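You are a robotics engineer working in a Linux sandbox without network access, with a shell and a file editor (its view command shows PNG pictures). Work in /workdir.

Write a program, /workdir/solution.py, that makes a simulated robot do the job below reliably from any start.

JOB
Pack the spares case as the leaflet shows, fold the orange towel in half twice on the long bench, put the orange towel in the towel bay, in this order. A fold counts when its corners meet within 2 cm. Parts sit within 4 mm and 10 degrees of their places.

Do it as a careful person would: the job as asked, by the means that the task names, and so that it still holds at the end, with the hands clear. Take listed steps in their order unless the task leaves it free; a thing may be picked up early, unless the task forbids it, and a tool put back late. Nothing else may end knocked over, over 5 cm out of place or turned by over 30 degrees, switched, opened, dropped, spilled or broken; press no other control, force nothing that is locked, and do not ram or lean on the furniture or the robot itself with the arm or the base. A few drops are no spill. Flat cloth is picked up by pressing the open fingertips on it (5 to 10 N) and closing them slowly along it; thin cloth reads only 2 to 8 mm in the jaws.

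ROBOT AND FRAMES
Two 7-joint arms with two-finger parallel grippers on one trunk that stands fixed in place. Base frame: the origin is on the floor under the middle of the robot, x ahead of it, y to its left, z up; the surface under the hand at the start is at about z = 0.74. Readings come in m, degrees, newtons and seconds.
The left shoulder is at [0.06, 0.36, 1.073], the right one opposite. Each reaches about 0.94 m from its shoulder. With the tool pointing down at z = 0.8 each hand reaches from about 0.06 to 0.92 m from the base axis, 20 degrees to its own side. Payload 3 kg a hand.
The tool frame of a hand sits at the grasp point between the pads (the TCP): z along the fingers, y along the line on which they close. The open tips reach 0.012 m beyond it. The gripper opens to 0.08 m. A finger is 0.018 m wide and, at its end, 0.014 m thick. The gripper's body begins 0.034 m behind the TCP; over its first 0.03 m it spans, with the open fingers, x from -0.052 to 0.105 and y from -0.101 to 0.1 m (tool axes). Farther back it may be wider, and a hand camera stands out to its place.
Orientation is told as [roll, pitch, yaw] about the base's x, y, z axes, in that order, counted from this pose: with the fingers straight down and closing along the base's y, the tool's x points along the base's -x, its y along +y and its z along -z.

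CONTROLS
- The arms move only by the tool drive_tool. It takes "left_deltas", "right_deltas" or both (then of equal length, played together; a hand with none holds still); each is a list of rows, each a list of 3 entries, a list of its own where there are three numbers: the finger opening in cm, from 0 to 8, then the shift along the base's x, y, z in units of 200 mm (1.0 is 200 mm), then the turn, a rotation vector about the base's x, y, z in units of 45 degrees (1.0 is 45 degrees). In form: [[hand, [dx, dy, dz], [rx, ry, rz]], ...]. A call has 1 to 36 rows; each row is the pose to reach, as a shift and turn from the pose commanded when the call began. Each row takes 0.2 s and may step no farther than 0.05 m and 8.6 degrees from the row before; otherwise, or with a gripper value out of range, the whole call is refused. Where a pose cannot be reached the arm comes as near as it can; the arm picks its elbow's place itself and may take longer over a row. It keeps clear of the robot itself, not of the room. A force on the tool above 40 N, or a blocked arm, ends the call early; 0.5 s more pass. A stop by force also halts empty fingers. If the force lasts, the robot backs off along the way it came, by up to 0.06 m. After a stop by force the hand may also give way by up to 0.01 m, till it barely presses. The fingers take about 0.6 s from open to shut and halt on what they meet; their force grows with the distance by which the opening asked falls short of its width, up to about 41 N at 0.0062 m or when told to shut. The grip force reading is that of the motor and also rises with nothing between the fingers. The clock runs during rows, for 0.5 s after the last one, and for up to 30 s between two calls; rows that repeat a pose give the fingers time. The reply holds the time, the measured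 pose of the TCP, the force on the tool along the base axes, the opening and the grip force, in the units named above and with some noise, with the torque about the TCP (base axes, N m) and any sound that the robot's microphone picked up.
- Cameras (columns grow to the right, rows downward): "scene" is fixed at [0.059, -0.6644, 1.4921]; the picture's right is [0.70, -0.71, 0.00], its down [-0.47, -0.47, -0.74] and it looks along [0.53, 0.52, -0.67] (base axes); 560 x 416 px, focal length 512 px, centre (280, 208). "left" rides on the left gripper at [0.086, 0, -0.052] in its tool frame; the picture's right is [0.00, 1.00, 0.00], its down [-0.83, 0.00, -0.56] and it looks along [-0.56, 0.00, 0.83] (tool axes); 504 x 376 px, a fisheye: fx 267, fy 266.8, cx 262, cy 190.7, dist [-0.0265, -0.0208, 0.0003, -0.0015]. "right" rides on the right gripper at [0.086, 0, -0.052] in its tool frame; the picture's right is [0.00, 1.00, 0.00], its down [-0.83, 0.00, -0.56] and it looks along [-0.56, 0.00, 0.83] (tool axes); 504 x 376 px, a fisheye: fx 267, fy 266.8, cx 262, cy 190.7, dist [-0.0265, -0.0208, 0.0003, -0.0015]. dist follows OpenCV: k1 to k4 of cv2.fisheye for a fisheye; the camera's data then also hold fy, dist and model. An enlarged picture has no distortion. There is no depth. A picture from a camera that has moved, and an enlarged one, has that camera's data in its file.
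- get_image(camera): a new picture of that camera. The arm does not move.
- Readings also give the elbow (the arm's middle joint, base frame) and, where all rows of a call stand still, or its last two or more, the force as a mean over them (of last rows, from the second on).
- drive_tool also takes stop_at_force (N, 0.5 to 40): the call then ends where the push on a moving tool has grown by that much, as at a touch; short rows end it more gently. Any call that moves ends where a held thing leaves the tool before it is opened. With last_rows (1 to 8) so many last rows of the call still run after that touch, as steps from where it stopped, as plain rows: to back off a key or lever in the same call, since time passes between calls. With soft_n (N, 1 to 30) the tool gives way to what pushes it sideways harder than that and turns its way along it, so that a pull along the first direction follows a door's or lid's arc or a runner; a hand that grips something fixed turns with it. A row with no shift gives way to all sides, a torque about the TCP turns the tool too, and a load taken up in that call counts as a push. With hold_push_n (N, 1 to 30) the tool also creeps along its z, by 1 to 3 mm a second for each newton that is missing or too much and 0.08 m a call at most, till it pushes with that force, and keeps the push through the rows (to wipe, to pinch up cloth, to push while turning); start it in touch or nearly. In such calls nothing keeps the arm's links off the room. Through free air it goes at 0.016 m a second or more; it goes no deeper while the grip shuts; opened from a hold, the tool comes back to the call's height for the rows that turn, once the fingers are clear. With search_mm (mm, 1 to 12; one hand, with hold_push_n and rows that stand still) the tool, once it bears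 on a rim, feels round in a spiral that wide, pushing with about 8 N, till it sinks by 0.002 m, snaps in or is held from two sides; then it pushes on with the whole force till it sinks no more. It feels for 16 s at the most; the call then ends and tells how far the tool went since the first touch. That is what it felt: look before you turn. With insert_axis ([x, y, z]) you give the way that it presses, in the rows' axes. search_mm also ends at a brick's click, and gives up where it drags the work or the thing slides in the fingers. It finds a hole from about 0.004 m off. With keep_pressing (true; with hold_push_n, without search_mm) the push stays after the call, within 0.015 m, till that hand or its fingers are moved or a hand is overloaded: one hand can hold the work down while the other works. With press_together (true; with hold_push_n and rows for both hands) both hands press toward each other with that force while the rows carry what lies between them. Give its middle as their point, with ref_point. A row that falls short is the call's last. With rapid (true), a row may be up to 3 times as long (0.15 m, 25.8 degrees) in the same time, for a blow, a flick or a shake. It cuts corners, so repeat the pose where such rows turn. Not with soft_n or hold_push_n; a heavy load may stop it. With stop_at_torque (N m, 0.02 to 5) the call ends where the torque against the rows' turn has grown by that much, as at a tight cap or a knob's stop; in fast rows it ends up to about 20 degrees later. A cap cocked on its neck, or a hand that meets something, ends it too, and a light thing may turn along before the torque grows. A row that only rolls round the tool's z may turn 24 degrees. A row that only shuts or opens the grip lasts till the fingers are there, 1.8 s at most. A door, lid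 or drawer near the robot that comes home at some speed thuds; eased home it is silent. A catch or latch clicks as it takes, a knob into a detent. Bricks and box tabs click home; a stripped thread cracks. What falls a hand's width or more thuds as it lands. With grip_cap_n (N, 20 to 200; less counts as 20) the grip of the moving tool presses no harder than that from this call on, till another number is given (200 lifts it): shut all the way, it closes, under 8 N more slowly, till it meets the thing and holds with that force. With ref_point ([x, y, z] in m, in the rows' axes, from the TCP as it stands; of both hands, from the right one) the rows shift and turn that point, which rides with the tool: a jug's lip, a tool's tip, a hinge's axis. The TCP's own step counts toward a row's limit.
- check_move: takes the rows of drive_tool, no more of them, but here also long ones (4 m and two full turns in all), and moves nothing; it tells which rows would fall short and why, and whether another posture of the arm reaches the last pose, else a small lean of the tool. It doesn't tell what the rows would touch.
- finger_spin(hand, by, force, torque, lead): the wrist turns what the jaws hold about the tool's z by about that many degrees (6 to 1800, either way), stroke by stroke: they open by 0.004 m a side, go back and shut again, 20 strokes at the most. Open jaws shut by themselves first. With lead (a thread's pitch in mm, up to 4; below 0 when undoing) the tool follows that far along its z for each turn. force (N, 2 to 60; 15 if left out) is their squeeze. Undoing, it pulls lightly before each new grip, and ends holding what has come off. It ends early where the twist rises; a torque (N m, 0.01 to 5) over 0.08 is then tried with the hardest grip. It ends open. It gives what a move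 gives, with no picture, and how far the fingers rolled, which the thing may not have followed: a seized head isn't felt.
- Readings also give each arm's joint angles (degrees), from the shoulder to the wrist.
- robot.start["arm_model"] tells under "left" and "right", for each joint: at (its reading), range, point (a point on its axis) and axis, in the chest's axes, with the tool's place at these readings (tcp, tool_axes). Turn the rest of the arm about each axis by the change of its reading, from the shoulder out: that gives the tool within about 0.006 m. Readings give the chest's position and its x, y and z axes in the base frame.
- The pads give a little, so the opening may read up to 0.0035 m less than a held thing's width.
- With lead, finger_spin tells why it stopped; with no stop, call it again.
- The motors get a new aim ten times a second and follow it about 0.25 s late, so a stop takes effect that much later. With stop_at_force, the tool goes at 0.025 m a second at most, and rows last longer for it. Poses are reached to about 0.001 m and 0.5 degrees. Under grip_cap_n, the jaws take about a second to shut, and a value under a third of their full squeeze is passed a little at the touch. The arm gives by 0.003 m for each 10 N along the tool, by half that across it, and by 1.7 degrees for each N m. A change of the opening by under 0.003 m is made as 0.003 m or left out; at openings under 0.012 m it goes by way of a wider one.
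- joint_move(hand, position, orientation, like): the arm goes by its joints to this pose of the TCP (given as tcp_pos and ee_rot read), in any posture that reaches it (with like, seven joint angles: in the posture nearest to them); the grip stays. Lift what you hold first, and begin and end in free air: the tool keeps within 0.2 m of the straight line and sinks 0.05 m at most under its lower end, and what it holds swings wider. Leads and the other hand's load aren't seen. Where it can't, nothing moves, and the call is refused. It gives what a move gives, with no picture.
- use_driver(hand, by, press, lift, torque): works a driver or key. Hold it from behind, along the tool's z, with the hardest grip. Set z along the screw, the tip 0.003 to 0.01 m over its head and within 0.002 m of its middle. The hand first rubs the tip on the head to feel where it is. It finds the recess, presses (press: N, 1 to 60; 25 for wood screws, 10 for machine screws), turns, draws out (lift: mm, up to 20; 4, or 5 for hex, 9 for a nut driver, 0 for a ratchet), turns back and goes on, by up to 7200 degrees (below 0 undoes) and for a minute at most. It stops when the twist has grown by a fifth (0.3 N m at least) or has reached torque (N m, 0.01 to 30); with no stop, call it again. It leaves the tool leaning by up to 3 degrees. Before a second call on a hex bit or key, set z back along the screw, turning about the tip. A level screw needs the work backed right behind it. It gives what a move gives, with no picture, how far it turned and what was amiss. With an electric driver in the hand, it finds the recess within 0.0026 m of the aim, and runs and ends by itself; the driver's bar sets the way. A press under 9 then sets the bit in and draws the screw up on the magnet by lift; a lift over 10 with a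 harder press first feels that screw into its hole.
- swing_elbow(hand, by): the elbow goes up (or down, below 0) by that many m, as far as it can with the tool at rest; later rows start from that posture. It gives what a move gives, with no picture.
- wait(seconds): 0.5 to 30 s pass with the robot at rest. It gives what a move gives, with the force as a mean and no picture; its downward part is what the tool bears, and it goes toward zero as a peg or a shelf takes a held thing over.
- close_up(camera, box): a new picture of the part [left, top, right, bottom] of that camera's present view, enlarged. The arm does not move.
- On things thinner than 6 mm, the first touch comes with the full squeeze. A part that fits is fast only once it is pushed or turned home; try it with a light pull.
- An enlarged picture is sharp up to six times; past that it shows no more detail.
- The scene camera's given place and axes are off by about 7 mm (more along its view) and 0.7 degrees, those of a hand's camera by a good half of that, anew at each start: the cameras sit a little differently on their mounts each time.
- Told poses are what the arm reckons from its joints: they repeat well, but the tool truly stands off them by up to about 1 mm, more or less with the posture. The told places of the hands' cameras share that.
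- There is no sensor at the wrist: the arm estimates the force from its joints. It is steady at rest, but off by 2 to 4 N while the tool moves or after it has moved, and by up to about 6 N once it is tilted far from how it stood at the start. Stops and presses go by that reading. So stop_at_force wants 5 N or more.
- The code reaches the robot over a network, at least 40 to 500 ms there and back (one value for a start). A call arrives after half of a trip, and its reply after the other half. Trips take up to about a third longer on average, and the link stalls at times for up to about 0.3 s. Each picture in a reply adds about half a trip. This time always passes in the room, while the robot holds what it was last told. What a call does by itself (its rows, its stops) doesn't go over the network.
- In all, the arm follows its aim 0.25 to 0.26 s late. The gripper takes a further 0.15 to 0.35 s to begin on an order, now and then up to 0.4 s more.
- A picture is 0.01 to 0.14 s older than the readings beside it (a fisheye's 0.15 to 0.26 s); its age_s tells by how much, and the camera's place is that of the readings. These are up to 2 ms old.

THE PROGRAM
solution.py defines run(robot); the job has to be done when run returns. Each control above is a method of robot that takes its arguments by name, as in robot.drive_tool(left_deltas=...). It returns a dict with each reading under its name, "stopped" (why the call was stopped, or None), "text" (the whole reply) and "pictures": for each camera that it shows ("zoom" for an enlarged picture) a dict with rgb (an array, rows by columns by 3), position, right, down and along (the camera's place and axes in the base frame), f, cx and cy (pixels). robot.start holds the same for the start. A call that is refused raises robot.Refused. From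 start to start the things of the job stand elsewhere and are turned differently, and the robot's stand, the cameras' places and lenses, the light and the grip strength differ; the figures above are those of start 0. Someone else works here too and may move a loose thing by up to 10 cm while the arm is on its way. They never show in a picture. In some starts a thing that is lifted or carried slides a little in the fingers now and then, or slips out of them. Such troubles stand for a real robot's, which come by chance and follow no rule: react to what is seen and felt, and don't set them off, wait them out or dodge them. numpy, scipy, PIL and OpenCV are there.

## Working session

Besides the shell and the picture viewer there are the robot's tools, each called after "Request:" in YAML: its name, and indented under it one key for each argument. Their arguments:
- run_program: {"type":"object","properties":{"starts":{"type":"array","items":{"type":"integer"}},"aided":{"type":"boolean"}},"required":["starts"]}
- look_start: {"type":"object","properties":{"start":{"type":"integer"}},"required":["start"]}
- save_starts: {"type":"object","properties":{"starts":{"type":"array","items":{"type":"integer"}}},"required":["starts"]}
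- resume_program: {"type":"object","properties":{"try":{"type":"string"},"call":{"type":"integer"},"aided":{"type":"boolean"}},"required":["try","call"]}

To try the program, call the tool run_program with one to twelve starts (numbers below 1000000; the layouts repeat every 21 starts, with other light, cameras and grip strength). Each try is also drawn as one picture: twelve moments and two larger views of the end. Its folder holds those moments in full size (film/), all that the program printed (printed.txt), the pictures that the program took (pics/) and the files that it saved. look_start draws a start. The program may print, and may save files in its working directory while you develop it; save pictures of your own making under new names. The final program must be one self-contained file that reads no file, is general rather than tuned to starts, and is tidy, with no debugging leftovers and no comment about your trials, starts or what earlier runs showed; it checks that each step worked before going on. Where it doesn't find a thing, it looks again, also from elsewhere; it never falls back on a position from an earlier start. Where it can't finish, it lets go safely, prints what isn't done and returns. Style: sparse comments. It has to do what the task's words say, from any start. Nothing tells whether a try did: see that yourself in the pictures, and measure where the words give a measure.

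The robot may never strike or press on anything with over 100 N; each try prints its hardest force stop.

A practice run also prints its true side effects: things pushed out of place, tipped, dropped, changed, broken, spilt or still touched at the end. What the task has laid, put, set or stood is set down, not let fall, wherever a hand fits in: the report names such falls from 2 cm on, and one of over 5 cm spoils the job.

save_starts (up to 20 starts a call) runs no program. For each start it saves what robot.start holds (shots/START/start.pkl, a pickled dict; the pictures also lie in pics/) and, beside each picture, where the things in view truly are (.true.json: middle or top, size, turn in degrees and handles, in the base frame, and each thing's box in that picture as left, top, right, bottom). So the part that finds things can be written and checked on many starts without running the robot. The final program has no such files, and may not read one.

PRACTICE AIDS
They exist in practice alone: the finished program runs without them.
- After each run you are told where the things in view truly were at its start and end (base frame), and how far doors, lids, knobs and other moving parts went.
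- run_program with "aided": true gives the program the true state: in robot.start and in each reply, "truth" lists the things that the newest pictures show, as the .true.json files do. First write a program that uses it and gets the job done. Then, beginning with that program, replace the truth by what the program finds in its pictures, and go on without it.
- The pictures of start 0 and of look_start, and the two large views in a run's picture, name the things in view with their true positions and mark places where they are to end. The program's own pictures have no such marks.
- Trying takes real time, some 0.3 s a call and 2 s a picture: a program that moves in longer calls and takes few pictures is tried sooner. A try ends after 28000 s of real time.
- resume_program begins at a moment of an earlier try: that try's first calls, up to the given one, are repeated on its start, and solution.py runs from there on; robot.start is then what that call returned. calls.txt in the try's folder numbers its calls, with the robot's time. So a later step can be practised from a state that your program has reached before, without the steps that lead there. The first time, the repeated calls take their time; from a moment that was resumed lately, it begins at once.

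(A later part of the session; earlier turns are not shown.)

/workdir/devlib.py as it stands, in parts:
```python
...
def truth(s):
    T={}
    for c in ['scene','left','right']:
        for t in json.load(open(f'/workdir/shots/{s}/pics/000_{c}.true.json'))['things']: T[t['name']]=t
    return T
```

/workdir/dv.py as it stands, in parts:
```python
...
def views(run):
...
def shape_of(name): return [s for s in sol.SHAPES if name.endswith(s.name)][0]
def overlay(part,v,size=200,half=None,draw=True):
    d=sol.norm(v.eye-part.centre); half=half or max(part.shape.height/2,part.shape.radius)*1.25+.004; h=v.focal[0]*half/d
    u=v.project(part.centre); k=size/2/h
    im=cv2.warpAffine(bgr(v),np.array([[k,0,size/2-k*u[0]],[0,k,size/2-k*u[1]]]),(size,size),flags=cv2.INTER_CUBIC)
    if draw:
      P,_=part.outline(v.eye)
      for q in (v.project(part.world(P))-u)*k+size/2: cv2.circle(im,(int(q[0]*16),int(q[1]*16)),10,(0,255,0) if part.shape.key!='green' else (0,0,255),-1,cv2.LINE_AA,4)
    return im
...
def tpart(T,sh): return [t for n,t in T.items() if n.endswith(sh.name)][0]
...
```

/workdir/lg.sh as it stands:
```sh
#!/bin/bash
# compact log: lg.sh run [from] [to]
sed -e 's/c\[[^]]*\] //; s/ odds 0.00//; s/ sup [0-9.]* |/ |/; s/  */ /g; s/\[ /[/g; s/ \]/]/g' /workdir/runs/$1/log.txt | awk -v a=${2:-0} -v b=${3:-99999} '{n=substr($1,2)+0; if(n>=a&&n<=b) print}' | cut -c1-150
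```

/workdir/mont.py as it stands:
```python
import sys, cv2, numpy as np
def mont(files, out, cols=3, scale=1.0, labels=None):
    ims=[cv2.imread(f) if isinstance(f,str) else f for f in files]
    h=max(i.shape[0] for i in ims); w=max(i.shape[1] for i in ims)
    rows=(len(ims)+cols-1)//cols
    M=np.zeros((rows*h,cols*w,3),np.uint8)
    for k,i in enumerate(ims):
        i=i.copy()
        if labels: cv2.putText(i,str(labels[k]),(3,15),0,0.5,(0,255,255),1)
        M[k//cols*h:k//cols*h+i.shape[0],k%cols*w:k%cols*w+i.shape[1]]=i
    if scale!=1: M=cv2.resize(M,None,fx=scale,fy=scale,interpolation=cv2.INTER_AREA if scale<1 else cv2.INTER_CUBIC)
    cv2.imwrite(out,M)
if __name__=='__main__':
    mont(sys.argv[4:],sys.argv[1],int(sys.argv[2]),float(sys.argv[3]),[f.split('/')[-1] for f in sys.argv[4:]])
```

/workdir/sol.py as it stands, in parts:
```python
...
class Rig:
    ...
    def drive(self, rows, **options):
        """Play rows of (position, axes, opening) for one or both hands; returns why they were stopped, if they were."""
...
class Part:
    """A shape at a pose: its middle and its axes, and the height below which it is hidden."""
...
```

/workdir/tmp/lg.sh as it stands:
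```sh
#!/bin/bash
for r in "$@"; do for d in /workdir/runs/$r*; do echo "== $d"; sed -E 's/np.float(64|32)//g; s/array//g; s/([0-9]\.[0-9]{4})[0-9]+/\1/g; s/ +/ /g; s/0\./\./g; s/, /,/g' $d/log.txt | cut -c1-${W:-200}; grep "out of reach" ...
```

```bash
cd /workdir
./lg.sh 058_start8 60 281 | awk '!/confirm/ || prev ~ /PLAN|placed/ {print} {prev=$0}' | cut -c1-150 | head -120
```

```text
[64] picked 30.5
[68] held seal pot tilt 0.3 | err [-0.7 1.5 0.8] ttilt 0 shift(tool) [-0.1 -0.5 -1.2] swing 0.1 con 0.71
[69] case sup 0.49 shift [1.4 0.5] -0.01 [0. 1.2]
[69] OFFSET
[71] lower left 11.5 [-1.2, -0.9, -0.7] stopped in row 4 (right hand): the force on the tool changed by as muc
[72] FEEL left 0.8 [-0.7 0.2 0.8] [0.6, -1.5, -0.8] stopped in row 3 (right hand): it sank and bears again, or is held from two sides; the commanded p
[74] placed seal pot tilt 0.0 | err [-1.7 0.2 0.] ttilt 0
[75] confirm seal pot tilt 0.1 sc 0.89 con 0.72 m 0.34 odds 0.05 | err [-0.2 0.8 0.5] ttilt 0
[75] PACKED seal pot t=160
[75] PLAN t=160 grease pot right cost 0.42 hold [0. 0. 32.] pitch 0 w 38.8 case [0.572 0.046 0.776] [0.697 -0.467 0.785]
[77] confirm grease pot tilt 17.8 sc 0.89 con 0.72 m 0.59 odds -0.06 | err [-0.6 -0.3 -0.4] ttilt 17
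[79] picked 38.0
[83] held grease pot tilt 1.0 | err [0.3 -0.2 1.5] ttilt 1 shift(tool) [-0.1 -0. -1.6] swing 1.0 con 0.61
[84] case sup 0.57 shift [0.4 -0.2] 0.06 [-0.5 1.]
[87] placed grease pot tilt 0.0 | err [-0.3 0.2 0.] ttilt 0
[88] confirm grease pot tilt 0.2 sc 0.94 con 0.69 m 0.49 odds 0.05 | err [-0.5 0.6 0.3] ttilt 0
[88] PACKED grease pot t=189
[88] PLAN t=189 mouthpiece right cost 0.58 hold [0. 0. 30.] pitch -12 w 23.0 case [0.595 0.209 0.778] [0.693 -0.411 0.775]
[90] confirm mouthpiece tilt 0.3 sc 1.03 con 0.64 m 0.99 | err [-0.1 -0. 1.3] ttilt 0
[92] picked 15.0
[94] TROUBLE in place : a move was cut short (stopped in row 15 (right hand): the held thing left the tool; the commanded pose is now the measured one
[96] SEARCH mouthpiece
[102] find mouthpiece mouthpiece tilt 1.2 sc 1.02 con 0.75 m 1.05 odds -0.15 | err [-0.1 0.5 0.9] ttilt 0
[102] PLAN t=222 mouthpiece right cost 0.02 hold [0. 0. 30.] pitch 0 w 23.0 case [0.69 -0.393 0.787] [0.693 -0.411 0.775]
[104] confirm mouthpiece tilt 0.9 sc 0.95 con 0.69 m 1.01 odds -0.15 | err [-1.5 0.5 3.] ttilt 0
[106] picked 15.0
[110] held mouthpiece tilt 0.1 | err [-2.4 0.4 2.1] ttilt 1 shift(tool) [0.1 -0.4 -0.2] swing 0.3 con 0.42
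[111] case sup 0.35 shift [0.3 1.1] -0.01 [-0.2 2.1]
[111] OFFSET
[113] lower left 14.6 [-0.5, -0.7, -0.3] stopped in row 4 (right hand): the force on the tool changed by as muc
[114] FEEL left 3.0 [-1.8 -2.5 3.] [0.4, -1.3, 1.7] stopped in row 3 (right hand): it sank and bears again, or is held from two sides; the commanded p
[116] held mouthpiece tilt 0.1 | err [-2.1 -0.1 2.8] ttilt 1 shift(tool) [0. 0. -0.1] swing 0.2 con 0.40
[117] case sup 0.34 shift [2.9 -1.5] -0.07 [-0.4 1.6]
[119] lower left 11.7 [-1.2, -1.1, -0.1] stopped in row 4 (right hand): the force on the tool changed by as muc
[120] FEEL left -0.1 [-2.3 -1.1 -0.1] [0.6, -0.8, -0.8] stopped in row 3 (right hand): it sank and bears again, or is held from two sides; the command
[122] placed mouthpiece tilt 0.0 | err [-0.2 0.6 0.5] ttilt 0
[123] confirm mouthpiece tilt 0.1 sc 1.08 con 0.68 m 0.92 odds 0.05 | err [-0.8 -0.3 1.8] ttilt 0
[123] PACKED mouthpiece t=268
[123] PLAN t=268 marker beacon right cost 0.10 hold [0. 0. 34.] pitch -12 w 22.9 case [0.701 0.068 0.783] [0.576 -0.414 0.779]
[125] confirm marker beacon tilt 0.2 sc 1.02 con 0.72 m 0.75 | err [0.1 0.6 -0.1] ttilt 0
[127] picked 21.5
[131] held marker beacon tilt 0.2 | err [0.3 0.6 1.4] ttilt 0 shift(tool) [-0.2 0.3 -1.2] swing 0.1 con 0.59
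[132] case sup 0.60 shift [0.4 0.6] -0.06 [-0. 2.2]
[136] placed marker beacon tilt 0.0 | err [0.3 1.1 0.1] ttilt 0
[137] confirm marker beacon tilt 0.2 sc 0.79 con 0.61 m 0.34 odds 0.05 | err [0.1 0.6 0.4] ttilt 0
[137] PACKED marker beacon t=297
[137] PLAN t=297 defog bottle right cost 0.00 hold [0. 0. 40.] pitch 0 w 27.6 case [0.621 0.116 0.788] [0.632 -0.412 0.785]
[139] confirm defog bottle tilt 0.2 sc 0.88 con 0.61 m 0.69 | err [-1.2 -0.2 1.3] ttilt 0
[141] picked 27.0
[145] held defog bottle tilt 0.3 | err [-1. 0.1 1.2] ttilt 1 shift(tool) [0.1 -0.2 0.2] swing 0.2 con 0.60
[146] case sup 0.52 shift [0.2 -0.8] -0.06 [0. 1.4]
[149] placed defog bottle tilt 0.0 | err [-0.5 0.3 0.5] ttilt 0
[150] confirm defog bottle tilt 0.0 sc 0.98 con 0.65 m 0.70 odds 0.05 | err [-0.4 0.5 1.] ttilt 0
[150] PACKED defog bottle t=325
[150] PLAN t=325 valve insert right cost 0.18 hold [0. 0. 24.] pitch 0 w 22.2 case [0.563 0.132 0.773] [0.613 -0.365 0.775]
[152] confirm valve insert tilt 0.3 sc 1.10 con 0.80 m 0.76 | err [-0.9 -0.3 0.4] ttilt 0
[154] picked 21.7
[158] held valve insert tilt 0.4 | err [-0.7 0.4 0.5] ttilt 0 shift(tool) [0.1 0.2 -0.8] swing 0.3 con 0.77
[159] case sup 0.35 shift [-1.2 0.3] -0.01 [-1.2 1.6]
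[162] placed valve insert tilt 0.0 | err [-0.5 0.2 0.] ttilt 0
[163] confirm valve insert tilt 0.1 sc 1.11 con 0.77 m 0.72 odds 0.05 | err [-0.3 0.5 0.1] ttilt 0
[163] PACKED valve insert t=353
[163] PLAN t=353 valve stopper right cost 0.02 hold [0. 0. 30.] pitch 0 w 29.2 case [0.418 0.22 0.778] [0.661 -0.364 0.775]
[166] confirm valve stopper tilt 0.1 sc 0.75 con 0.64 m 0.27 | err [-0.9 0.1 0.4] ttilt 0
[168] picked 28.3
[172] lower left 3.9 [0.1, -0.3, 1.8] stopped in row 12 (right hand): the force on the tool changed by as mu
[172] TROUBLE in place : the part has slipped out
[174] SEARCH valve stopper
[180] find valve stopper None
[186] find valve stopper None
[192] find valve stopper None
[198] find valve stopper None
[204] find valve stopper None
[210] find valve stopper None
[216] find valve stopper None
[223] find valve stopper None
[231] find valve stopper None
[238] find valve stopper None
[245] find valve stopper None
[245] TROUBLE in search : the valve stopper is not in sight
[245] TROUBLE in pack : the valve stopper is not in sight
[246] PLAN t=568 inflator nipple right cost 0.30 hold [0. 0. 42.] pitch 0 w 8.8 case [0.415 0.176 0.79] [0.569 -0.365 0.787]
[248] confirm inflator nipple tilt 0.2 sc 0.54 con 0.39 m 0.37 | err [-0.8 0.5 0.2] ttilt 0
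[250] picked 8.3
[254] held inflator nipple tilt 0.3 | err [0. 0.3 1.3] ttilt 0 shift(tool) [-0.1 0.4 -1.6] swing 0.2 con 0.39
[255] case sup 0.48 shift [1. -0.5] -0.02 [-0.3 1.1]
[259] placed inflator nipple tilt 0.0 | err [-0.5 0. 0.5] ttilt 0
[260] confirm inflator nipple tilt 0.0 sc 0.50 con 0.38 m 0.17 odds 0.05 | err [-0. 0.4 0.6] ttilt 0
[260] PACKED inflator nipple t=598
[260] PLAN t=598 torch battery right cost 0.00 hold [0. 0. 44.] pitch 0 w 18.0 case [0.479 0.194 0.793] [0.705 -0.364 0.789]
[262] confirm torch battery tilt 0.2 sc 1.00 con 0.69 m 0.76 | err [0.2 0.6 0.6] ttilt 0
[264] picked 17.5
[268] held torch battery tilt 0.3 | err [-0.6 0.3 1.] ttilt 1 shift(tool) [0.1 -0. -1.2] swing 0.2 con 0.64
[269] case sup 0.25 shift [0.5 0.9] -0.01 [0.2 2.]
[269] OFFSET
[271] lower left 13.5 [1.3, -1.3, 0.1] stopped in row 4 (right hand): the force on the tool changed by as muc
[272] FEEL left 1.5 [-0.1 -2.4 1.5] [-1.5, 0.2, 0.1] stopped in row 3 (right hand): it sank and bears again, or is held from two sides; the commanded 
[274] placed torch battery tilt 0.0 | err [1. -0. 0.2] ttilt 0
[275] confirm torch battery tilt 0.2 sc 0.98 con 0.65 m 0.71 odds 0.05 | err [-0.1 1. 0.3] ttilt 0
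[275] PACKED torch battery t=633
[275] INSPECT
[281] case sup 0.64 shift [-1.5 -1.] -0.14 [-1.5 1.]
[281] INSPECTED ['valve stopper'] t=644
[281] END linesp 1.3/0 sealpo 1.2/0 greapo 1.6/0 moutmo 1.7/0 markbe 1.1/0 defobo 2.3/0 valvin 2.1/0 valvst 5.5/30 inflni 1.4/0 torcba 1.9/0
[281] SEARCH valve stopper
```

```bash
cd /workdir && cat src/40_finding.py; sed -n 1,205p src/20_shapes.py
```

```text
# ---------------------------------------------------------------- finding the parts

def weigh(view, site):
    """Give a view its evidence: for each pixel and material, from -1 (bare background) to 1 (that material)."""
    tone, floor = view.tone(), view.on_plane(BENCH)
    bench = site.bench.distance(floor) < -0.003
    top = site.board.distance(view.on_plane(BOARD_TOP))
    board = top < 0.001
    case = view.cover(site.case.border(BENCH, 0.05), site.case.border(RIM + 0.003, 0.05))
    leaflet = view.cover(*[site.leaflet_hull()] if site.leaflet else [])
    bare = bench & ~(case | leaflet | view.hidden)
    samples = (tone - board[..., None] * np.float32([-0.23, 0.27, 0.33]))[::4, ::4][bare[::4, ::4]]
    wood = site.wood[view.hand]
    samples = samples[norm(samples[:, :2] - wood[:2]) < 0.12]
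    if len(samples) > 1000:
        wood = np.median(samples, axis=0)
    odds, light = classify(tone, wood), tone[..., 2] - float(wood[2])
    scale = view.focal[0] / norm(floor[view.shape[0] // 2, view.shape[1] // 2] - view.eye)
    rough = ramp(np.sqrt(blur((light - blur(light, 0.002 * scale)) ** 2, 0.0012 * scale)), 0.03, 0.07)
    orange = odds["orange"] + odds["towel"]
    labels, _ = ndimage.label(orange > 0.5)
    towel = (labels > 0) & (np.bincount(labels.ravel())[labels] > 0.002 * scale ** 2)
    grey, dark = odds["grey"] + odds["brown"] * ramp(-light, 0.6, 1.0), ramp(-light, 0.3, 0.6)
    odds.update(orange=orange, black=grey * dark, white=grey * ramp(light, -0.45, -0.1), steel=grey * np.where(top > 0.005, 1, rough * (top < -0.005)))
    plain = grey * (1 - rough) * ramp(light, -0.35, 0)
    background = np.select(
        [towel, case, board, bench],
        [orange, odds["yellow"] + 0.7 * odds["brass"] + odds["black"], plain, odds["wood"] + 0.5 * plain],
        odds["wood"] + odds["brown"] + odds["grey"])
    evidence = np.dstack([odds[name] - background if name != "hole" else 0 * light for name in MATERIALS])
    view.evidence = np.pad(np.float32(evidence * ~(leaflet | view.hidden)[..., None])[1:-1, 1:-1], ((1, 1), (1, 1), (0, 0)))
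    view.scale = scale
    trace_edges(view, scale)


def trace_edges(view, scale):
    """Give a view its edges, as vectors at twice their angle."""
    soft = blur(view.colour(), max(0.0004 * scale, 0.6))
    dy, dx = np.gradient(soft, axis=(0, 1)) / (0.12 + soft.mean(-1, keepdims=True))
    doubled = np.dstack([(dx ** 2 - dy ** 2).sum(-1), (2 * dx * dy).sum(-1)])
    view.edges = np.float32(doubled / (norm(doubled)[..., None] + min(0.03, 75 / scale) ** 2) * ~view.hidden[..., None])


def match(shape, centres, postures, views):
    """How well the colours bear out the shape, for each of its postures (rows) at each of their centres."""
    score, middle, weights = 0, centres.reshape(-1, 3).mean(0), 1e-6
    for view in views:
        if view.sees(view.project(middle[None]))[0]:
            areas = np.maximum(unit(view.eye - middle) @ postures @ shape.normals.T, 0)
            front = np.argsort(-areas, axis=1)[:, :len(shape.dots) // 2]
            dots = view.project(middle + np.einsum("nij,nkj->nki", postures, shape.dots[front]))
            shifts = view.project(centres) - view.project(middle)
            u, v = (np.int32(np.clip(dots[:, None, :, k] + shifts[..., k, None] + 0.5, 0, view.shape[1 - k] - 1))
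                    for k in (0, 1))
            evidence = view.evidence[v, u, shape.kinds[front][:, None]]
            score += np.einsum("nck,nk->nc", evidence, np.take_along_axis(areas, front, 1)) * view.scale
            weights += view.scale
    return score / weights / (norm(shape.normals).sum() / 4) + np.zeros(centres.shape[:2])


def contour(part, views, shifts=np.zeros((1, 3))):
    """How well the pictures' edges run along the part's outline, from -1 to 1, for some shifts of the part."""
    score, count = np.zeros(len(shifts)), 30
    for view in views:
        points, tangents = part.outline(view.eye)
        pixels = view.project(part.world(points))
        seen = view.sees(pixels)
        if seen.any():
            x, y = unit(view.project(part.world(points + 1e-4 * tangents)) - pixels)[seen].T
            moved = pixels[seen] + (view.project(part.centre + shifts) - view.project(part.centre))[:, None]
            score += (view.sample(view.edges, moved) * np.c_[y ** 2 - x ** 2, -2 * x * y]).sum((1, 2))
            count += seen.sum()
    return score / count


class Rest:
    """One way for a shape to rest: how likely it is, the height under it, its postures and what else must hold."""

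    def __init__(self, odds, level, postures, rule=lambda part: [], give=0.0012, sunk=0.0):
        self.odds, self.level, self.postures = odds, level, np.array(postures)
        self.rule, self.give, self.sunk = rule, give, sunk

    def prior(self, part):
        return np.r_[(part.bottom() - self.level) / self.give, self.rule(part)]


def rests(shape, spot, site):
    standing = [spin(yaw) for yaw in ([0] if shape.round else range(0, 180, 15))]
    inverted = [R @ lean(180) for R in standing]
    lying = [[spin(yaw) @ lean(90) @ spin(90) for yaw in range(first, first + 180, 15)] for first in (0, 180)]
    edge, seat, found = site.board.distance(spot), site.seat(shape), []

    def plumb(part):
        astray = site.board.distance(part.centre) * (1 if part.bottom() > BENCH + 0.004 else -1)
        return np.r_[part.axis[:2] / 0.01, max(astray, 0) / 0.002]

    def propped(part):
        foot = part.world(-shape.height / 2 * UP)
        return [np.cross(out, part.axis)[2] / 0.1,
                (at(foot - site.board.distance(foot) * out, BOARD_TOP) - foot) @ part.axis / 0.001]

    def seated(part):
        return np.r_[part.axis[:2] / 0.01, (part.centre - seat.centre)[:2] / 0.002]

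    if norm((spot - seat.centre)[:2]) < shape.radius + 0.01:
        found.append(Rest(0.05, FLOOR, [seat.axes], seated, sunk=FOAM + 0.001))
    for level in [BENCH] * int(edge > -0.02 and site.case.distance(spot) > -0.005) + [BOARD_TOP] * int(edge < 0.02):
        aside = 0.1 * (level > BENCH)
        found += [Rest(0, level, standing, plumb), Rest(-0.1 - aside, level, inverted, plumb)]
        found += [Rest(-0.05 - aside, level, half, lambda part: [part.axis[2] / 0.15]) for half in lying]
    if abs(edge) < 0.035 and shape.r[:3].max() > 0.012:
        out = unit([site.board.distance(spot + step) - edge for step in np.eye(3) * 1e-3])
        found.append(Rest(-0.06, BENCH, [turn(np.radians(18) * np.cross(UP, out)) @ R for R in standing], propped))
    if site.case.distance(spot) < 0.01 or norm(site.towel - spot).min(initial=1) < 0.05:
        leaning = [turn(np.radians(30) * bearing(yaw)) @ R for yaw in range(0, 360, 45) for R in standing[::2]]
        foam = site.case.distance(spot) < 0 and site.case.local(spot)[1] < -0.01
        found += [Rest(-0.15, level, postures, give=0.008, sunk=FOAM * foam) for level in (FLOOR, FOAM, RIM + 0.005)
                  for postures in (standing + leaning, inverted, *lying)]
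    return found


def clues(shape, site, views, middle, reach, count):
    """Places where the views agree on the shape's telling colour."""
    steps = np.arange(-reach, reach, 0.004)
    grid = np.stack(np.meshgrid(middle[0] + steps, middle[1] + steps, BENCH + np.arange(0.008, 0.075, 0.011)), -1)
    total, sights = 0, 0
    for view in views:
        pixels = view.project(grid)
        image = blur(view.evidence[..., MATERIALS.index(shape.key)].clip(0, 1), 0.004 * view.scale)
        total += view.sample(image, pixels.reshape(len(steps), -1, 2)).reshape(grid.shape[:3])
        sights += view.sees(pixels.reshape(len(steps), -1, 2)).reshape(grid.shape[:3])
    mean = total / np.maximum(sights, min(len(views), 2.5)) * (site.bench.distance(grid) < 0.03)
    peaks = (mean == ndimage.maximum_filter(mean, (9, 9, 13))) & (mean > max(0.12, 0.3 * mean.max()))
    return grid[peaks][np.argsort(-mean[peaks])[:count]]


def guess(shape, clue, rest, views):
    """The pose at rest that has the shape's telling colour near a clue and matches best."""
    key = shape.dots[shape.kinds == MATERIALS.index(shape.key)].mean(0)
    heights = np.array([shape.depth(axes) for axes in rest.postures])
    centres = (clue - rest.postures @ key) * [1, 1, 0] + (rest.level + heights)[:, None] * UP
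    for reach, count in ((max(0.012, 0.35 * shape.height), 7), (0.004, 5)):
        options = centres[:, None] + offsets(reach, count)
        score = match(shape, options, rest.postures, views)
        centres = options[np.arange(len(options)), score.argmax(1)]
    best = score.max(1).argmax()
    part = Part(shape, centres[best], rest.postures[best], rest.sunk)
    shifts = offsets(0.024, 41) if shape.key == "steel" else offsets(0.005, 11)
    score = contour(part, views, shifts) + 0.4 * match(shape, part.centre + shifts[None], part.axes[None], views)[0]
    return score.max() + rest.odds, part.moved(np.r_[shifts[score.argmax()], 0, 0, 0])


def settle(part, rest, views, reaches):
    part = snap_part(Part(part.shape, part.centre, part.axes, rest.sunk), views, reaches, rest.prior)
    if part.shape.key == "blue" and part.tilt() > 100:
        part.axes, part.axis = part.axes @ lean(180), -part.axis
    part.rest, part.match = rest, match(part.shape, part.centre[None, None], part.axes[None], views)[0, 0]
    part.contour = contour(part, views)[0]
    part.score = part.contour + 0.4 * part.match + rest.odds - 0.01 * norm(rest.prior(part)) ** 2
    return part


def believable(part):
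    faint = part.shape.key == "steel" or (part.shape.key == "black" and part.sunk)
    return part.score - part.rest.odds > (0.3 if faint else 0.5)


def find_part(shape, site, views, middle, reach):
    """The best pose of a shape near a point, or None."""
    many = 3 if shape.key == "steel" else 1
    options = [(*guess(shape, clue, rest, views), rest) for clue in clues(shape, site, views, middle, reach, 4 * many)
               for rest in rests(shape, clue, site)]
    options.sort(key=lambda option: -option[0])
    parts = [settle(part, rest, views, [0.004, 0.002, 0.0015])
             for score, part, rest in options[:5] if score > options[0][0] - 0.3]
    return max(filter(believable, parts), key=lambda part: part.score, default=None)


def confirm(part, site, views):
    """The part fitted anew about where it should be, or None if it is not there."""
    def unlike(rest):
        return abs(angle(rest.postures[0][:, 2], UP) - part.tilt()) / 8 + norm(rest.prior(part))

    found = settle(part, min(rests(part.shape, part.centre, site), key=unlike), views, [0.004, 0.002, 0.0015, 0.001])
    return found if believable(found) else None


def orient(part, view):
    """Turn the insert or the battery end for end if the face in sight says so: on their tops the metal ends 6 mm out."""
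    end = np.sign((view.eye - part.centre) @ part.axis)
    face = part.world(end * part.shape.height / 2 * UP)
    if part.shape.key not in TWO_FACED or angle(view.eye - face, end * part.axis) > 62:
        return part
    t = np.radians(np.arange(0, 360, 10))
    spots = face + (offsets(0.0028, 15)[:, None] + np.multiply.outer(
        [0.0053, 0.0066, 0.0072, 0.0081], np.c_[np.cos(t), np.sin(t), 0 * t])[:, None]) @ part.axes.T
    pixels = view.project(spots)
    if view.sees(pixels).mean() < 0.9:
        return part
    rings = view.sample(view.tone()[..., 1], pixels).mean(-1)
    top = (rings[1] - rings[0]).max() + (rings[2] - rings[0]).max() - (rings[3] - rings[1]).max() > 0.55
    return part if top == (end > 0) else Part(part.shape, part.centre, part.axes @ lean(180), part.sunk)


def fit_held(part, view, squeeze):
    """Fit a part between the jaws, where it may have slid or swung; None if it is not there."""
    p, R = view.tool
    scale = 1 - (1 - squeeze) * np.abs(R[:, 1] @ part.axes).round()
    part = Part(part.shape, part.centre, part.axes * scale)
    trace_edges(view, view.focal[0] / norm(part.centre - view.eye))
    level = np.cross(R[:, 1], UP)
    shifts = np.array([x * level - z * UP for x in np.arange(-0.006, 0.0061, 0.001) for z in np.arange(-0.004, 0.02, 0.0008)])
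    options = []
    for degrees in range(-40, 41, 8):
        swung = part.carried((p, R), (p, turn(np.radians(degrees) * R[:, 1]) @ R))
        score = contour(swung, [view], shifts) - 0.003 * abs(degrees) - 5 * norm(shifts) - 25 * np.abs(shifts @ level)
        options.append((score.max(), swung.moved(np.r_[shifts[score.argmax()], 0, 0, 0])))

    def refine(start, give):
        def gripped(found):
            shift = found.world(part.local(p)) - p
            return np.r_[(found.centre - p) @ R[:, 1] / 0.0005, R[:, 1] @ (found.axes - part.axes) / 0.015,
                         shift @ level / (0.0004 + 0.0015 * (R[:, 2] @ level) ** 2) / give ** 0.25,
                         shift[2] / 0.002 / give, (found.axis - part.axis) / 0.012 / give]

        found = snap_part(start, [view], [0.003, 0.002, 0.0015, 0.001, 0.0007], gripped)
        found.contour = contour(found, [view])[0]
        return found

    stayed = refine(part, 1)
    starts = [stayed] + [start for _, start in sorted(options, key=lambda option: -option[0])[:2]]
    found = max((refine(start, 16) for start in starts), key=lambda found: found.contour)
    if norm(stayed.skin() - part.skin()).max() < 0.0025 and stayed.contour > found.contour - 0.12:
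        found = stayed
    return Part(part.shape, found.centre, found.axes / scale) if found.contour > 0.25 else None


def masked(view, parts, target=None):
    """A view without the pixels that parts cover; given a target, only the other parts before it count."""
    view = copy.copy(view)
    for part in parts:
        if not target or (part.shape is not target.shape
                          and norm((part.centre - view.eye)[:2]) < norm((target.centre - view.eye)[:2])):
            rings = part.shape.rings * 1.06
            view.hidden = view.hidden | view.cover(*[part.world(rings[i:i + 2].reshape(-1, 3)) for i in range(len(rings) - 1)])
    return view


def explain(part, views):
    """Take the evidence that a found part accounts for away from the others."""
    for view in views:
        area = blur(view.cover(part.world(part.shape.rings.reshape(-1, 3))), 0.002 * view.scale) > 0.08
        view.evidence[area] = np.minimum(view.evidence[area], 0)
# ---------------------------------------------------------------- the parts

MATERIALS = ["blue", "orange", "green", "pink", "red", "teal", "brass", "purple", "black", "white", "steel", "hole"]
TWO_FACED = "brass", "purple"


class Shape:
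    """A part turned from a profile of (height, radius, stretch along x, material up to the next row), in mm."""

    def __init__(self, name, pocket, key, profile):
        self.name = name
        self.pocket = np.array(pocket) / 1000
        self.key = key
        self.materials = [row[3] for row in profile[:-1]]
        self.z, self.r, self.stretch = np.array([row[:3] for row in profile], float).T / 1000
        self.height = self.z.max()
        self.z -= self.height / 2
        self.radius = (self.r + self.stretch).max()
        self.round = not self.stretch.any()
        self.soft = key == "pink"
        self.rings = np.array([self.ring(i, np.radians(np.arange(7.5, 360, 15))) for i in range(len(self.z))])
        self.levels = np.linspace(-self.height / 2, self.height / 2, 140)
        rising = self.z + 1e-9 * np.arange(len(self.z))
        self.widths = [np.interp(self.levels.clip(rising[0] + 1e-5, rising[-1] - 1e-5), rising, w)
                       for w in (self.r, self.stretch)]
        self.skin = np.concatenate([self.level_ring(z) for z in np.linspace(-0.5, 0.5, int(self.height / 0.006) + 2)
                                    * self.height] + [self.rings[self.r.argmax(), ::2], [[0, 0, self.height / 2]]])
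        self.dots, self.normals, self.kinds = self.surface()

    def ring(self, i, t):
        c = np.cos(t)
        return np.c_[np.sign(c) * self.stretch[i] + self.r[i] * c, self.r[i] * np.sin(t), np.full(len(t), self.z[i])]

    def width_at(self, z):
        return [np.interp(z, self.levels, w) for w in self.widths]

    def depth(self, axes):
        """How far the shape reaches below its middle in some axes."""
        return -(self.rings.reshape(-1, 3) @ axes[2]).min()

    def level_ring(self, z):
        r, stretch = self.width_at(z)
        t = np.radians(np.arange(15, 360, 30))
        return np.c_[np.sign(np.cos(t)) * stretch + r * np.cos(t), r * np.sin(t), np.full(len(t), z)]

    def holds(self, points, margin=0.0):
        r, stretch = self.width_at(points[..., 2])
        off = np.hypot(np.maximum(np.abs(points[..., 0]) - stretch, 0), points[..., 1])
        return (np.abs(points[..., 2]) < self.height / 2 + margin) & (off < r + margin)

    def facing(self, i, t, eye):
        """Positive where the band above row i faces the eye."""
        dz, dr, ds = (w[i + 1] - w[i] for w in (self.z, self.r, self.stretch))
        normals = np.c_[np.cos(t) * dz, np.sin(t) * dz, -dr - np.abs(np.cos(t)) * ds]
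        return np.sum(unit(normals) * unit(eye - self.ring(i, t)), 1)

    def outline(self, eye):
        """Points and tangents of the edges that show from an eye, all in the part's own frame."""
        points, tangents = [], []
        fine = np.radians(np.arange(1.0, 362, 2))
        for i, material in enumerate(self.materials):
            if material == "lug":
                break
            length = self.z[i + 1] - self.z[i]
            if length > 0.002:
                front = self.facing(i, fine, eye) > 0
                t = fine[:-1][front[1:] != front[:-1]] + np.radians(1)
                count = int(length / 0.0015)
                for a, b in zip(self.ring(i, t), self.ring(i + 1, t)):
                    points.append(a + (b - a) * (np.arange(count)[:, None] + 0.5) / count)
                    tangents.append(np.tile(unit(b - a), (count, 1)))
        for i in range(1, len(self.materials)):
            below, above = self.materials[i - 1:i + 1]
            if below == "lug":
                break
            count = int(np.pi * self.r[i] / 0.003) * 4
            t = (np.arange(count) + 0.5) * 2 * np.pi / count
            ring, along = self.ring(i, t), np.c_[-np.sin(t), np.cos(t), 0 * t]
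            if self.stretch[i]:
                side = np.tile(np.linspace(-0.9, 0.9, 10) * self.stretch[i], 2)
                t = np.r_[t, np.repeat([np.pi / 2, -np.pi / 2], 10)]
                ring = np.r_[ring, np.c_[side, self.r[i] * np.sin(t[count:]), np.full(20, self.z[i])]]
                along = np.r_[along, np.tile([1.0, 0, 0], (20, 1))]
            lower, upper = self.facing(i - 1, t, eye) > 0, self.facing(i, t, eye) > 0
            shown = (lower != upper) | (lower & (below != above) & (above != "lug"))
            points.append(ring[shown])
            tangents.append(along[shown])
        points, tangents = np.concatenate(points), np.concatenate(tangents)
        ray = points[:, None] + unit(eye - points)[:, None] * np.arange(0.001, 0.06, 0.0015)[:, None]
        free = ~self.holds(ray, -0.0003).any(1)
        return points[free], tangents[free]

    def surface(self):
        """Sample points with their normals (as long as the area they stand for) and their materials."""
        spacing = np.sqrt(self.radius * (self.height + self.radius)) / 6.5
        points, normals, kinds = [], [], []
        for i, material in enumerate(self.materials):
            dz, dr, ds = (w[i + 1] - w[i] for w in (self.z, self.r, self.stretch))
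            rows = max(round(np.hypot(dz, dr) / spacing), 1)
            for row, share in enumerate((np.arange(rows) + 0.5) / rows):
                r, stretch = self.r[i] + share * dr, self.stretch[i] + share * ds
                count = max(round((2 * np.pi * r + 4 * stretch) / spacing), 3)
                t = (np.arange(count) + row / 2) * 2 * np.pi / count
                points.append(np.c_[(r + stretch) * np.cos(t), r * np.sin(t), np.full(count, self.z[i] + share * dz)])
                normals.append(np.c_[dz * r * np.cos(t), dz * (r + stretch) * np.sin(t),
                                     np.full(count, -dr * (r + stretch / 2))] * 2 * np.pi / count / rows)
                kinds += [self.key if material == "lug" else material] * count
                if material == "lug" and dz:
                    normals[-1] *= np.abs(np.cos(t))[:, None] > 0.7
        return np.concatenate(points), np.concatenate(normals), np.array([MATERIALS.index(kind) for kind in kinds])


def turned(*rows):
    return [(z, r, 0, material) for z, r, material in rows]


# The leaflet's steps 2 to 4, with each part's pocket in the case's frame (x, y, half width; mm).
STEPS = [[
    Shape("line spool", (60, -41, 22.2), "blue", turned(
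        (0, 0, "hole"), (0, 8.9, "blue"), (0, 20.5, "blue"), (3.6, 20.5, "blue"), (3.6, 17.9, "white"), (22.3, 17.9, "blue"),
        (22.3, 20.5, "blue"), (26, 20.5, "blue"), (26, 8.9, "hole"), (26, 0, None))),
    Shape("seal pot", (0, -41, 17), "orange", turned(
        (0, 0, "white"), (0, 15.3, "white"), (30.9, 15.3, "orange"), (40, 15.4, "orange"), (40, 0, None))),
    Shape("grease pot", (-62, -41, 21), "green", turned(
        (0, 0, "white"), (0, 19.3, "white"), (23, 19.3, "green"), (32, 19.4, "green"), (32, 0, None))),
], [
    Shape("mouthpiece", (-58, -97, 9.5), "pink", [
        (0, 0, 6.8, "hole"), (0, 5, 6.8, "pink"), (0, 8.2, 6.8, "pink"), (20, 8.2, 6.8, "pink"),
        (28.3, 11.5, 13.3, "pink"), (29.5, 11.5, 13.3, "lug"), (29.5, 3, 18, "lug"), (39, 3, 18, "lug"), (39, 0, 18, None)]),
    Shape("marker beacon", (62, -97, 12.5), "red", turned(
        (0, 0, "black"), (0, 10.9, "black"), (36.7, 10.9, "steel"), (43.8, 11.5, "steel"), (45, 9.9, "red"), (54, 10, "red"),
        (58.8, 8.4, "red"), (61.4, 5, "red"), (62.2, 0, None))),
    Shape("defog bottle", (6, -97, 15.3), "teal", turned(
        (0, 0, "teal"), (0, 12, "teal"), (1.7, 13.8, "teal"), (45.3, 13.8, "teal"), (54.7, 8.2, "white"),
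        (69, 8.3, "white"), (69, 0, None))),
], [
    Shape("valve insert", (25, -145, 12.6), "brass", turned(
        (0, 0, "hole"), (0, 4.5, "brass"), (0, 9.6, "brass"), (1.2, 11.1, "brass"), (24, 11.1, "brass"), (24, 8.5, "black"),
        (24, 6.5, "brass"), (24, 4.4, "hole"), (24, 0, None))),
    Shape("valve stopper", (-25, -145, 12.6), "black", turned(
        (0, 0, "black"), (0, 9.6, "black"), (1.5, 10.9, "black"), (15.8, 10.9, "black"), (15.8, 14.6, "black"),
        (29.2, 14.6, "black"), (30, 13.6, "black"), (30, 0, None))),
    Shape("inflator nipple", (68, -145, 9.2), "steel", turned(
        (0, 0, "steel"), (0, 5, "steel"), (9, 5, "steel"), (9, 7.7, "steel"), (27.5, 7.7, "steel"), (29, 4.4, "steel"),
        (43, 4.2, "steel"), (43, 1.8, "hole"), (43, 0, None))),
    Shape("torch battery", (-68, -145, 10.5), "purple", turned(
        (0, 0, "hole"), (0, 6, "purple"), (0, 9, "purple"), (64.5, 9, "purple"), (64.5, 5.5, "hole"),
        (64.5, 0, None))),
]]
SHAPES = [shape for step in STEPS for shape in step]


class Part:
    """A shape at a pose: its middle and its axes, and the height below which it is hidden."""

    def __init__(self, shape, centre, axes, sunk=0.0):
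        self.shape, self.centre, self.axes, self.sunk = shape, np.array(centre, float), axes, sunk
        self.axis = axes[:, 2]
        self.support = 0.0

    def world(self, points):
        return points @ self.axes.T + self.centre

    def local(self, points):
        return (points - self.centre) @ np.linalg.inv(self.axes).T

    def skin(self):
        return self.world(self.shape.skin)

    def bottom(self):
        return self.centre[2] - self.shape.depth(self.axes)

    def tilt(self):
        return angle(self.axis, UP)

    def moved(self, x):
        return Part(self.shape, self.centre + x[:3], turn(x[3:6]) @ self.axes, self.sunk)

    def outline(self, eye):
        points, tangents = self.shape.outline(self.local(eye))
        shown = self.world(points)[:, 2] > self.sunk
        return points[shown], tangents[shown]

    def carried(self, source, target):
        """The part after the frame that holds it has gone from one pose to another."""
        change = target[1] @ source[1].T
        return Part(self.shape, target[0] + change @ (self.centre - source[0]), change @ self.axes)


def snap_part(part, views, reaches, prior):
    """Fit a part, with a little leeway in its proportions, to the edges in views; prior(part) gives further residuals."""
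    def outline(x, view):
        return *part.moved(x).outline(view.eye), norm(view.eye - part.centre)

    def project(x, view, points):
        girth = 1 + x[6] + x[7] * points[:, 2] / part.shape.height
        return view.project(part.moved(x).world(points * np.c_[girth, girth, np.full(len(girth), 1 + x[8])]))

    def held_back(x):
        return np.r_[x[:3] / 0.02, x[3:6] / 0.5, x[6:] / [0.006, 0.006, 0.003], prior(part.moved(x))]

    x, support = snap(np.zeros(9), views, outline, project, reaches, held_back)
    found = part.moved(x)
    found.support = mean_support(support)
    return found
```

```bash
cd /workdir && awk '$1>=166 && $1<=175' runs/058_start8/drive.txt | cut -c1-420; cat dv.py | head -80; cat tmp/v1.py
```

```text
167 365.1 775 [('r', 18, [0.4174, 0.2192, 0.778], [0.0, 0.1, 104.9], [0.7, -0.4, -0.3], 0.0377, 0.1, [46.8, 47.6, 12.9, 93.9, -14.9, 40.4, -37.8])] {'stop_at_force': 8}  
168 366.8 777 [('r', 2, [0.4175, 0.2191, 0.7782], [0.0, 0.1, 105.4], [0.6, -0.7, 0.4], 0.0283, 27.7, [46.7, 47.6, 13.1, 93.9, -15.0, 40.4, -38.2])] {}  
169 368.5 781 [('r', 4, [0.4176, 0.2183, 0.8554], [0.0, 0.1, 105.4], [0.3, -1.1, -1.5], 0.0283, 27.9, [45.0, 39.2, 15.2, 95.9, -13.3, 46.8, -39.2])] {}  
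170 372.4 789 [('r', 15, [0.661, -0.3633, 0.8539], [-0.3, 0.0, 90.6], [-0.3, -0.7, -1.4], 0.0283, 28.3, [-3.9, 26.7, 3.6, 116.5, -2.7, 36.5, -89.1])] {}  
171 374.3 793 [('r', 16, [0.6619, -0.3643, 0.8337], [0.0, -0.4, 91.1], [-0.2, -1.5, 0.1], 0.0, 22.0, [-4.3, 29.3, 3.9, 115.8, -2.6, 35.0, -89.9])] {'stop_at_force': 8} stopped in row 7 (right hand): the held thing left the tool; the commanded pose is now the measured one 
172 377.9 800 [('r', 12, [0.6624, -0.364, 0.7967], [-0.2, -0.4, 91.1], [0.1, -0.3, 1.8], 0.0, 21.5, [-4.2, 33.9, 3.7, 115.0, -3.2, 31.0, -89.5])] {'stop_at_force': 8} stopped in row 12 (right hand): the force on the tool changed by as much as was asked; the commanded pose now lies on the row's line, as far along as the tool got 
173 379.7 804 [('r', 2, [0.6614, -0.3643, 0.7969], [0.2, 0.0, 91.1], [0.6, -0.6, 0.2], 0.038, 0.3, [-3.9, 33.9, 3.4, 114.9, -3.6, 31.5, -89.2])] {}  
174 381.4 806 [('r', 4, [0.661, -0.364, 0.8767], [0.2, 0.0, 91.1], [-0.9, -0.5, 0.7], 0.038, 0.1, [-4.8, 24.4, 4.5, 116.0, -2.8, 39.9, -89.6])] {}  
175 383.5 810 [('r', 6, [0.6533, -0.4262, 0.9985], [-2.3, 9.5, 88.5], [-0.3, 0.6, -1.2], 0.08, 0.0, [-4.5, 11.5, 0.3, 115.6, -12.3, 50.8, -85.3])] {}  
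import pickle, glob, cv2, numpy as np
from mont import mont
import sol
def folder(run): return run if run.startswith('/') else sorted(glob.glob('/workdir/runs/'+run+'*'),key=len)[0]
def views(run):
    run=folder(run)
    out=[]; f=open(run+'/views.pkl','rb')
    while True:
        try: r=pickle.load(f)
        except EOFError: break
        d=r['data']; d['rgb']=cv2.imdecode(d['rgb'],1); v=sol.View(d,r['mount'])
        v.hand,v.tool,v.opening,v.n,v.truth,v.by,v.aim,v.radius=r['hand'],r['tool'],r['opening'],r['n'],r['truth'],r['by'],r['centre'],r['radius']
        out.append(v)
    return out
def bgr(v): return np.ascontiguousarray(v.rgb[:,:,::-1])
def shape_of(name): return [s for s in sol.SHAPES if name.endswith(s.name)][0]
def overlay(part,v,size=200,half=None,draw=True):
    d=sol.norm(v.eye-part.centre); half=half or max(part.shape.height/2,part.shape.radius)*1.25+.004; h=v.focal[0]*half/d
    u=v.project(part.centre); k=size/2/h
    im=cv2.warpAffine(bgr(v),np.array([[k,0,size/2-k*u[0]],[0,k,size/2-k*u[1]]]),(size,size),flags=cv2.INTER_CUBIC)
    if draw:
      P,_=part.outline(v.eye)
      for q in (v.project(part.world(P))-u)*k+size/2: cv2.circle(im,(int(q[0]*16),int(q[1]*16)),10,(0,255,0) if part.shape.key!='green' else (0,0,255),-1,cv2.LINE_AA,4)
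    return im
def calibrated(s,run='010'):
    V=views(f'/workdir/runs/{run}_start{s}')
    for h,ks in (('left',(2,4,6)),('right',(3,5,7))):
        m,_=sol.fit_mount([V[k] for k in ks])
        for v in V:
            if v.hand==h: v.remount(m); sol.hide_hand(v); v.mount=m
    return V
def topview(v,P=None,half=.24,size=300,marks=True):
    P=v.aim if P is None else P; g=np.linspace(half,-half,size); X,Y=np.meshgrid(P[0]+g,P[1]+g,indexing='ij')
    im=np.ascontiguousarray(v.sample(bgr(v),v.project(np.dstack([X,Y,0*X+.746]))))
    if marks and 'orange towel' in v.truth:
        for k,c in enumerate(v.truth['orange towel']['own_corners']):
            q=v.eye+(c-v.eye)*(v.eye[2]-.746)/(v.eye[2]-c[2]); cv2.circle(im,(int((P[1]+half-q[1])/2/half*size),int((P[0]+half-q[0])/2/half*size)),3,(0,255,0) if c[2]<.746 else (255,0,0),1)
    return im
def clothpic(c,v,size=400,half=.24):
    im=topview(v,c.centre,half,size); P=c.centre
    px=lambda q: (int((P[1]+half-q[1])/2/half*size),int((P[0]+half-q[0])/2/half*size))
    g=np.linspace(half,-half,size); X,Y=np.meshgrid(P[0]+g,P[1]+g,indexing='ij'); W=np.dstack([X,Y])
    H=cv2.applyColorMap(np.uint8((c.read(c.height,W)/.03).clip(0,1)*255),cv2.COLORMAP_JET)*c.read(c.mask,W)[...,None]
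    for k in c.corners:
        for w,l in zip(k.ways,k.lengths): cv2.line(H,px(k.point),px(k.point+w*l),(255,255,255) if k.score>.3 else (110,110,110),1)
        cv2.putText(H,'%.2f'%k.score,px(k.point-.02*k.inward+[0,.02,0]),0,.4,(255,255,255),1)
    cv2.putText(H,'%.4f %s'%(c.area,c.whole),(3,12),0,.4,(255,255,255),1)
    return np.hstack([im,H])
def cloths(run,by='look'):
    V=[v for v in views(run) if v.by==by]
    for v in V: sol.hide_hand(v)
    return [(sol.Cloth(V[i:i+3],V[i].aim,.0042*{.24:1,.27:1,.2:2}.get(V[i].radius,4)),V[i+2]) for i in range(0,len(V)-2,3)]
def tsite(T):
    S=lambda n,half,k='centre': sol.Slab(T[n][k],T[n]['yaw'],half) if n in T else None
    return sol.Site(S('long bench',sol.BENCH_HALF,'top'),S('spares board',sol.BOARD_HALF),S('yellow spares case',sol.CASE_HALF),S('spares leaflet',sol.LEAFLET_HALF),{})

def surveyed(run):
    V=views(run); M={}
    for h in sol.SIDE:
        M[h],sup=sol.fit_mount([v for v in V[:6] if v.hand==h])
        for v in V:
            if v.hand==h: v.remount(M[h]); sol.hide_hand(v); v.sup=sup
    return V,M

def dataset(s):
    run,site,M=pickle.load(open('/workdir/tmp/sites.pkl','rb'))[s]; V=views(run)
    for v in V: v.remount(M[v.hand]); sol.hide_hand(v)
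    return V,site,V[-1].truth
def tpart(T,sh): return [t for n,t in T.items() if n.endswith(sh.name)][0]
LAYOUTS=[s for s in range(21) if s!=2]
import sys; sys.path.insert(0,'/workdir')
from dv import *
from sol import *
def parts(run):
    f=open(folder(run)+'/parts.pkl','rb'); out=[]
    while True:
        try: k,n,c,a,ns=pickle.load(f)
        except EOFError: return out
        out.append((k,Part(shape_of(n),c,a),ns))
if __name__=='__main__':
    run=sys.argv[1]; V={v.n:v for v in views(run)}; want=[int(a) for a in sys.argv[2:]]
    P={ns[0]:p for k,p,ns in parts(run) if len(ns)==1}
    ims=[]
    for n in want:
        im=overlay(P[n],V[n],380) if n in P else cv2.resize(bgr(V[n]),(380,380),interpolation=cv2.INTER_AREA)
        cv2.putText(im,str(n),(3,14),0,.5,(255,255,255),1); ims.append(im)
    while len(ims)%4: ims.append(0*ims[0])
    cv2.imwrite('/workdir/tmp/o.png',np.vstack([np.hstack(ims[i:i+4]) for i in range(0,len(ims),4)]))
```

```bash
cd /workdir && cat > tmp/s1.py <<'E'
import sys; sys.path.insert(0,'/workdir')
from dv import *
from sol import *
V=[v for v in views('058_start8') if 175<=v.n<=181 or 276<=v.n<=281]
t=V[0].truth['rubber valve stopper'] if 'rubber valve stopper' in V[0].truth else tpart(V[0].truth,shape_of('valve stopper'))
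print(t)
p=Part(shape_of('valve stopper'),t['centre'],np.eye(3))
ims=[overlay(p,v,330,.05,False) for v in V]
print([v.n for v in V])
cv2.imwrite('tmp/o.png',np.vstack([np.hstack(ims[:3]),np.hstack(ims[3:6])]))
E
python3 tmp/s1.py
```

```text
{'name': 'black valve stopper', 'centre': [0.662, -0.369, 0.764], 'size': [0.029, 0.029, 0.03], 'yaw': 130.0, 'tilt': 30, 'foot_top_z': [0.741, 0.788]}
[176, 178, 180, 277, 279, 281]
```

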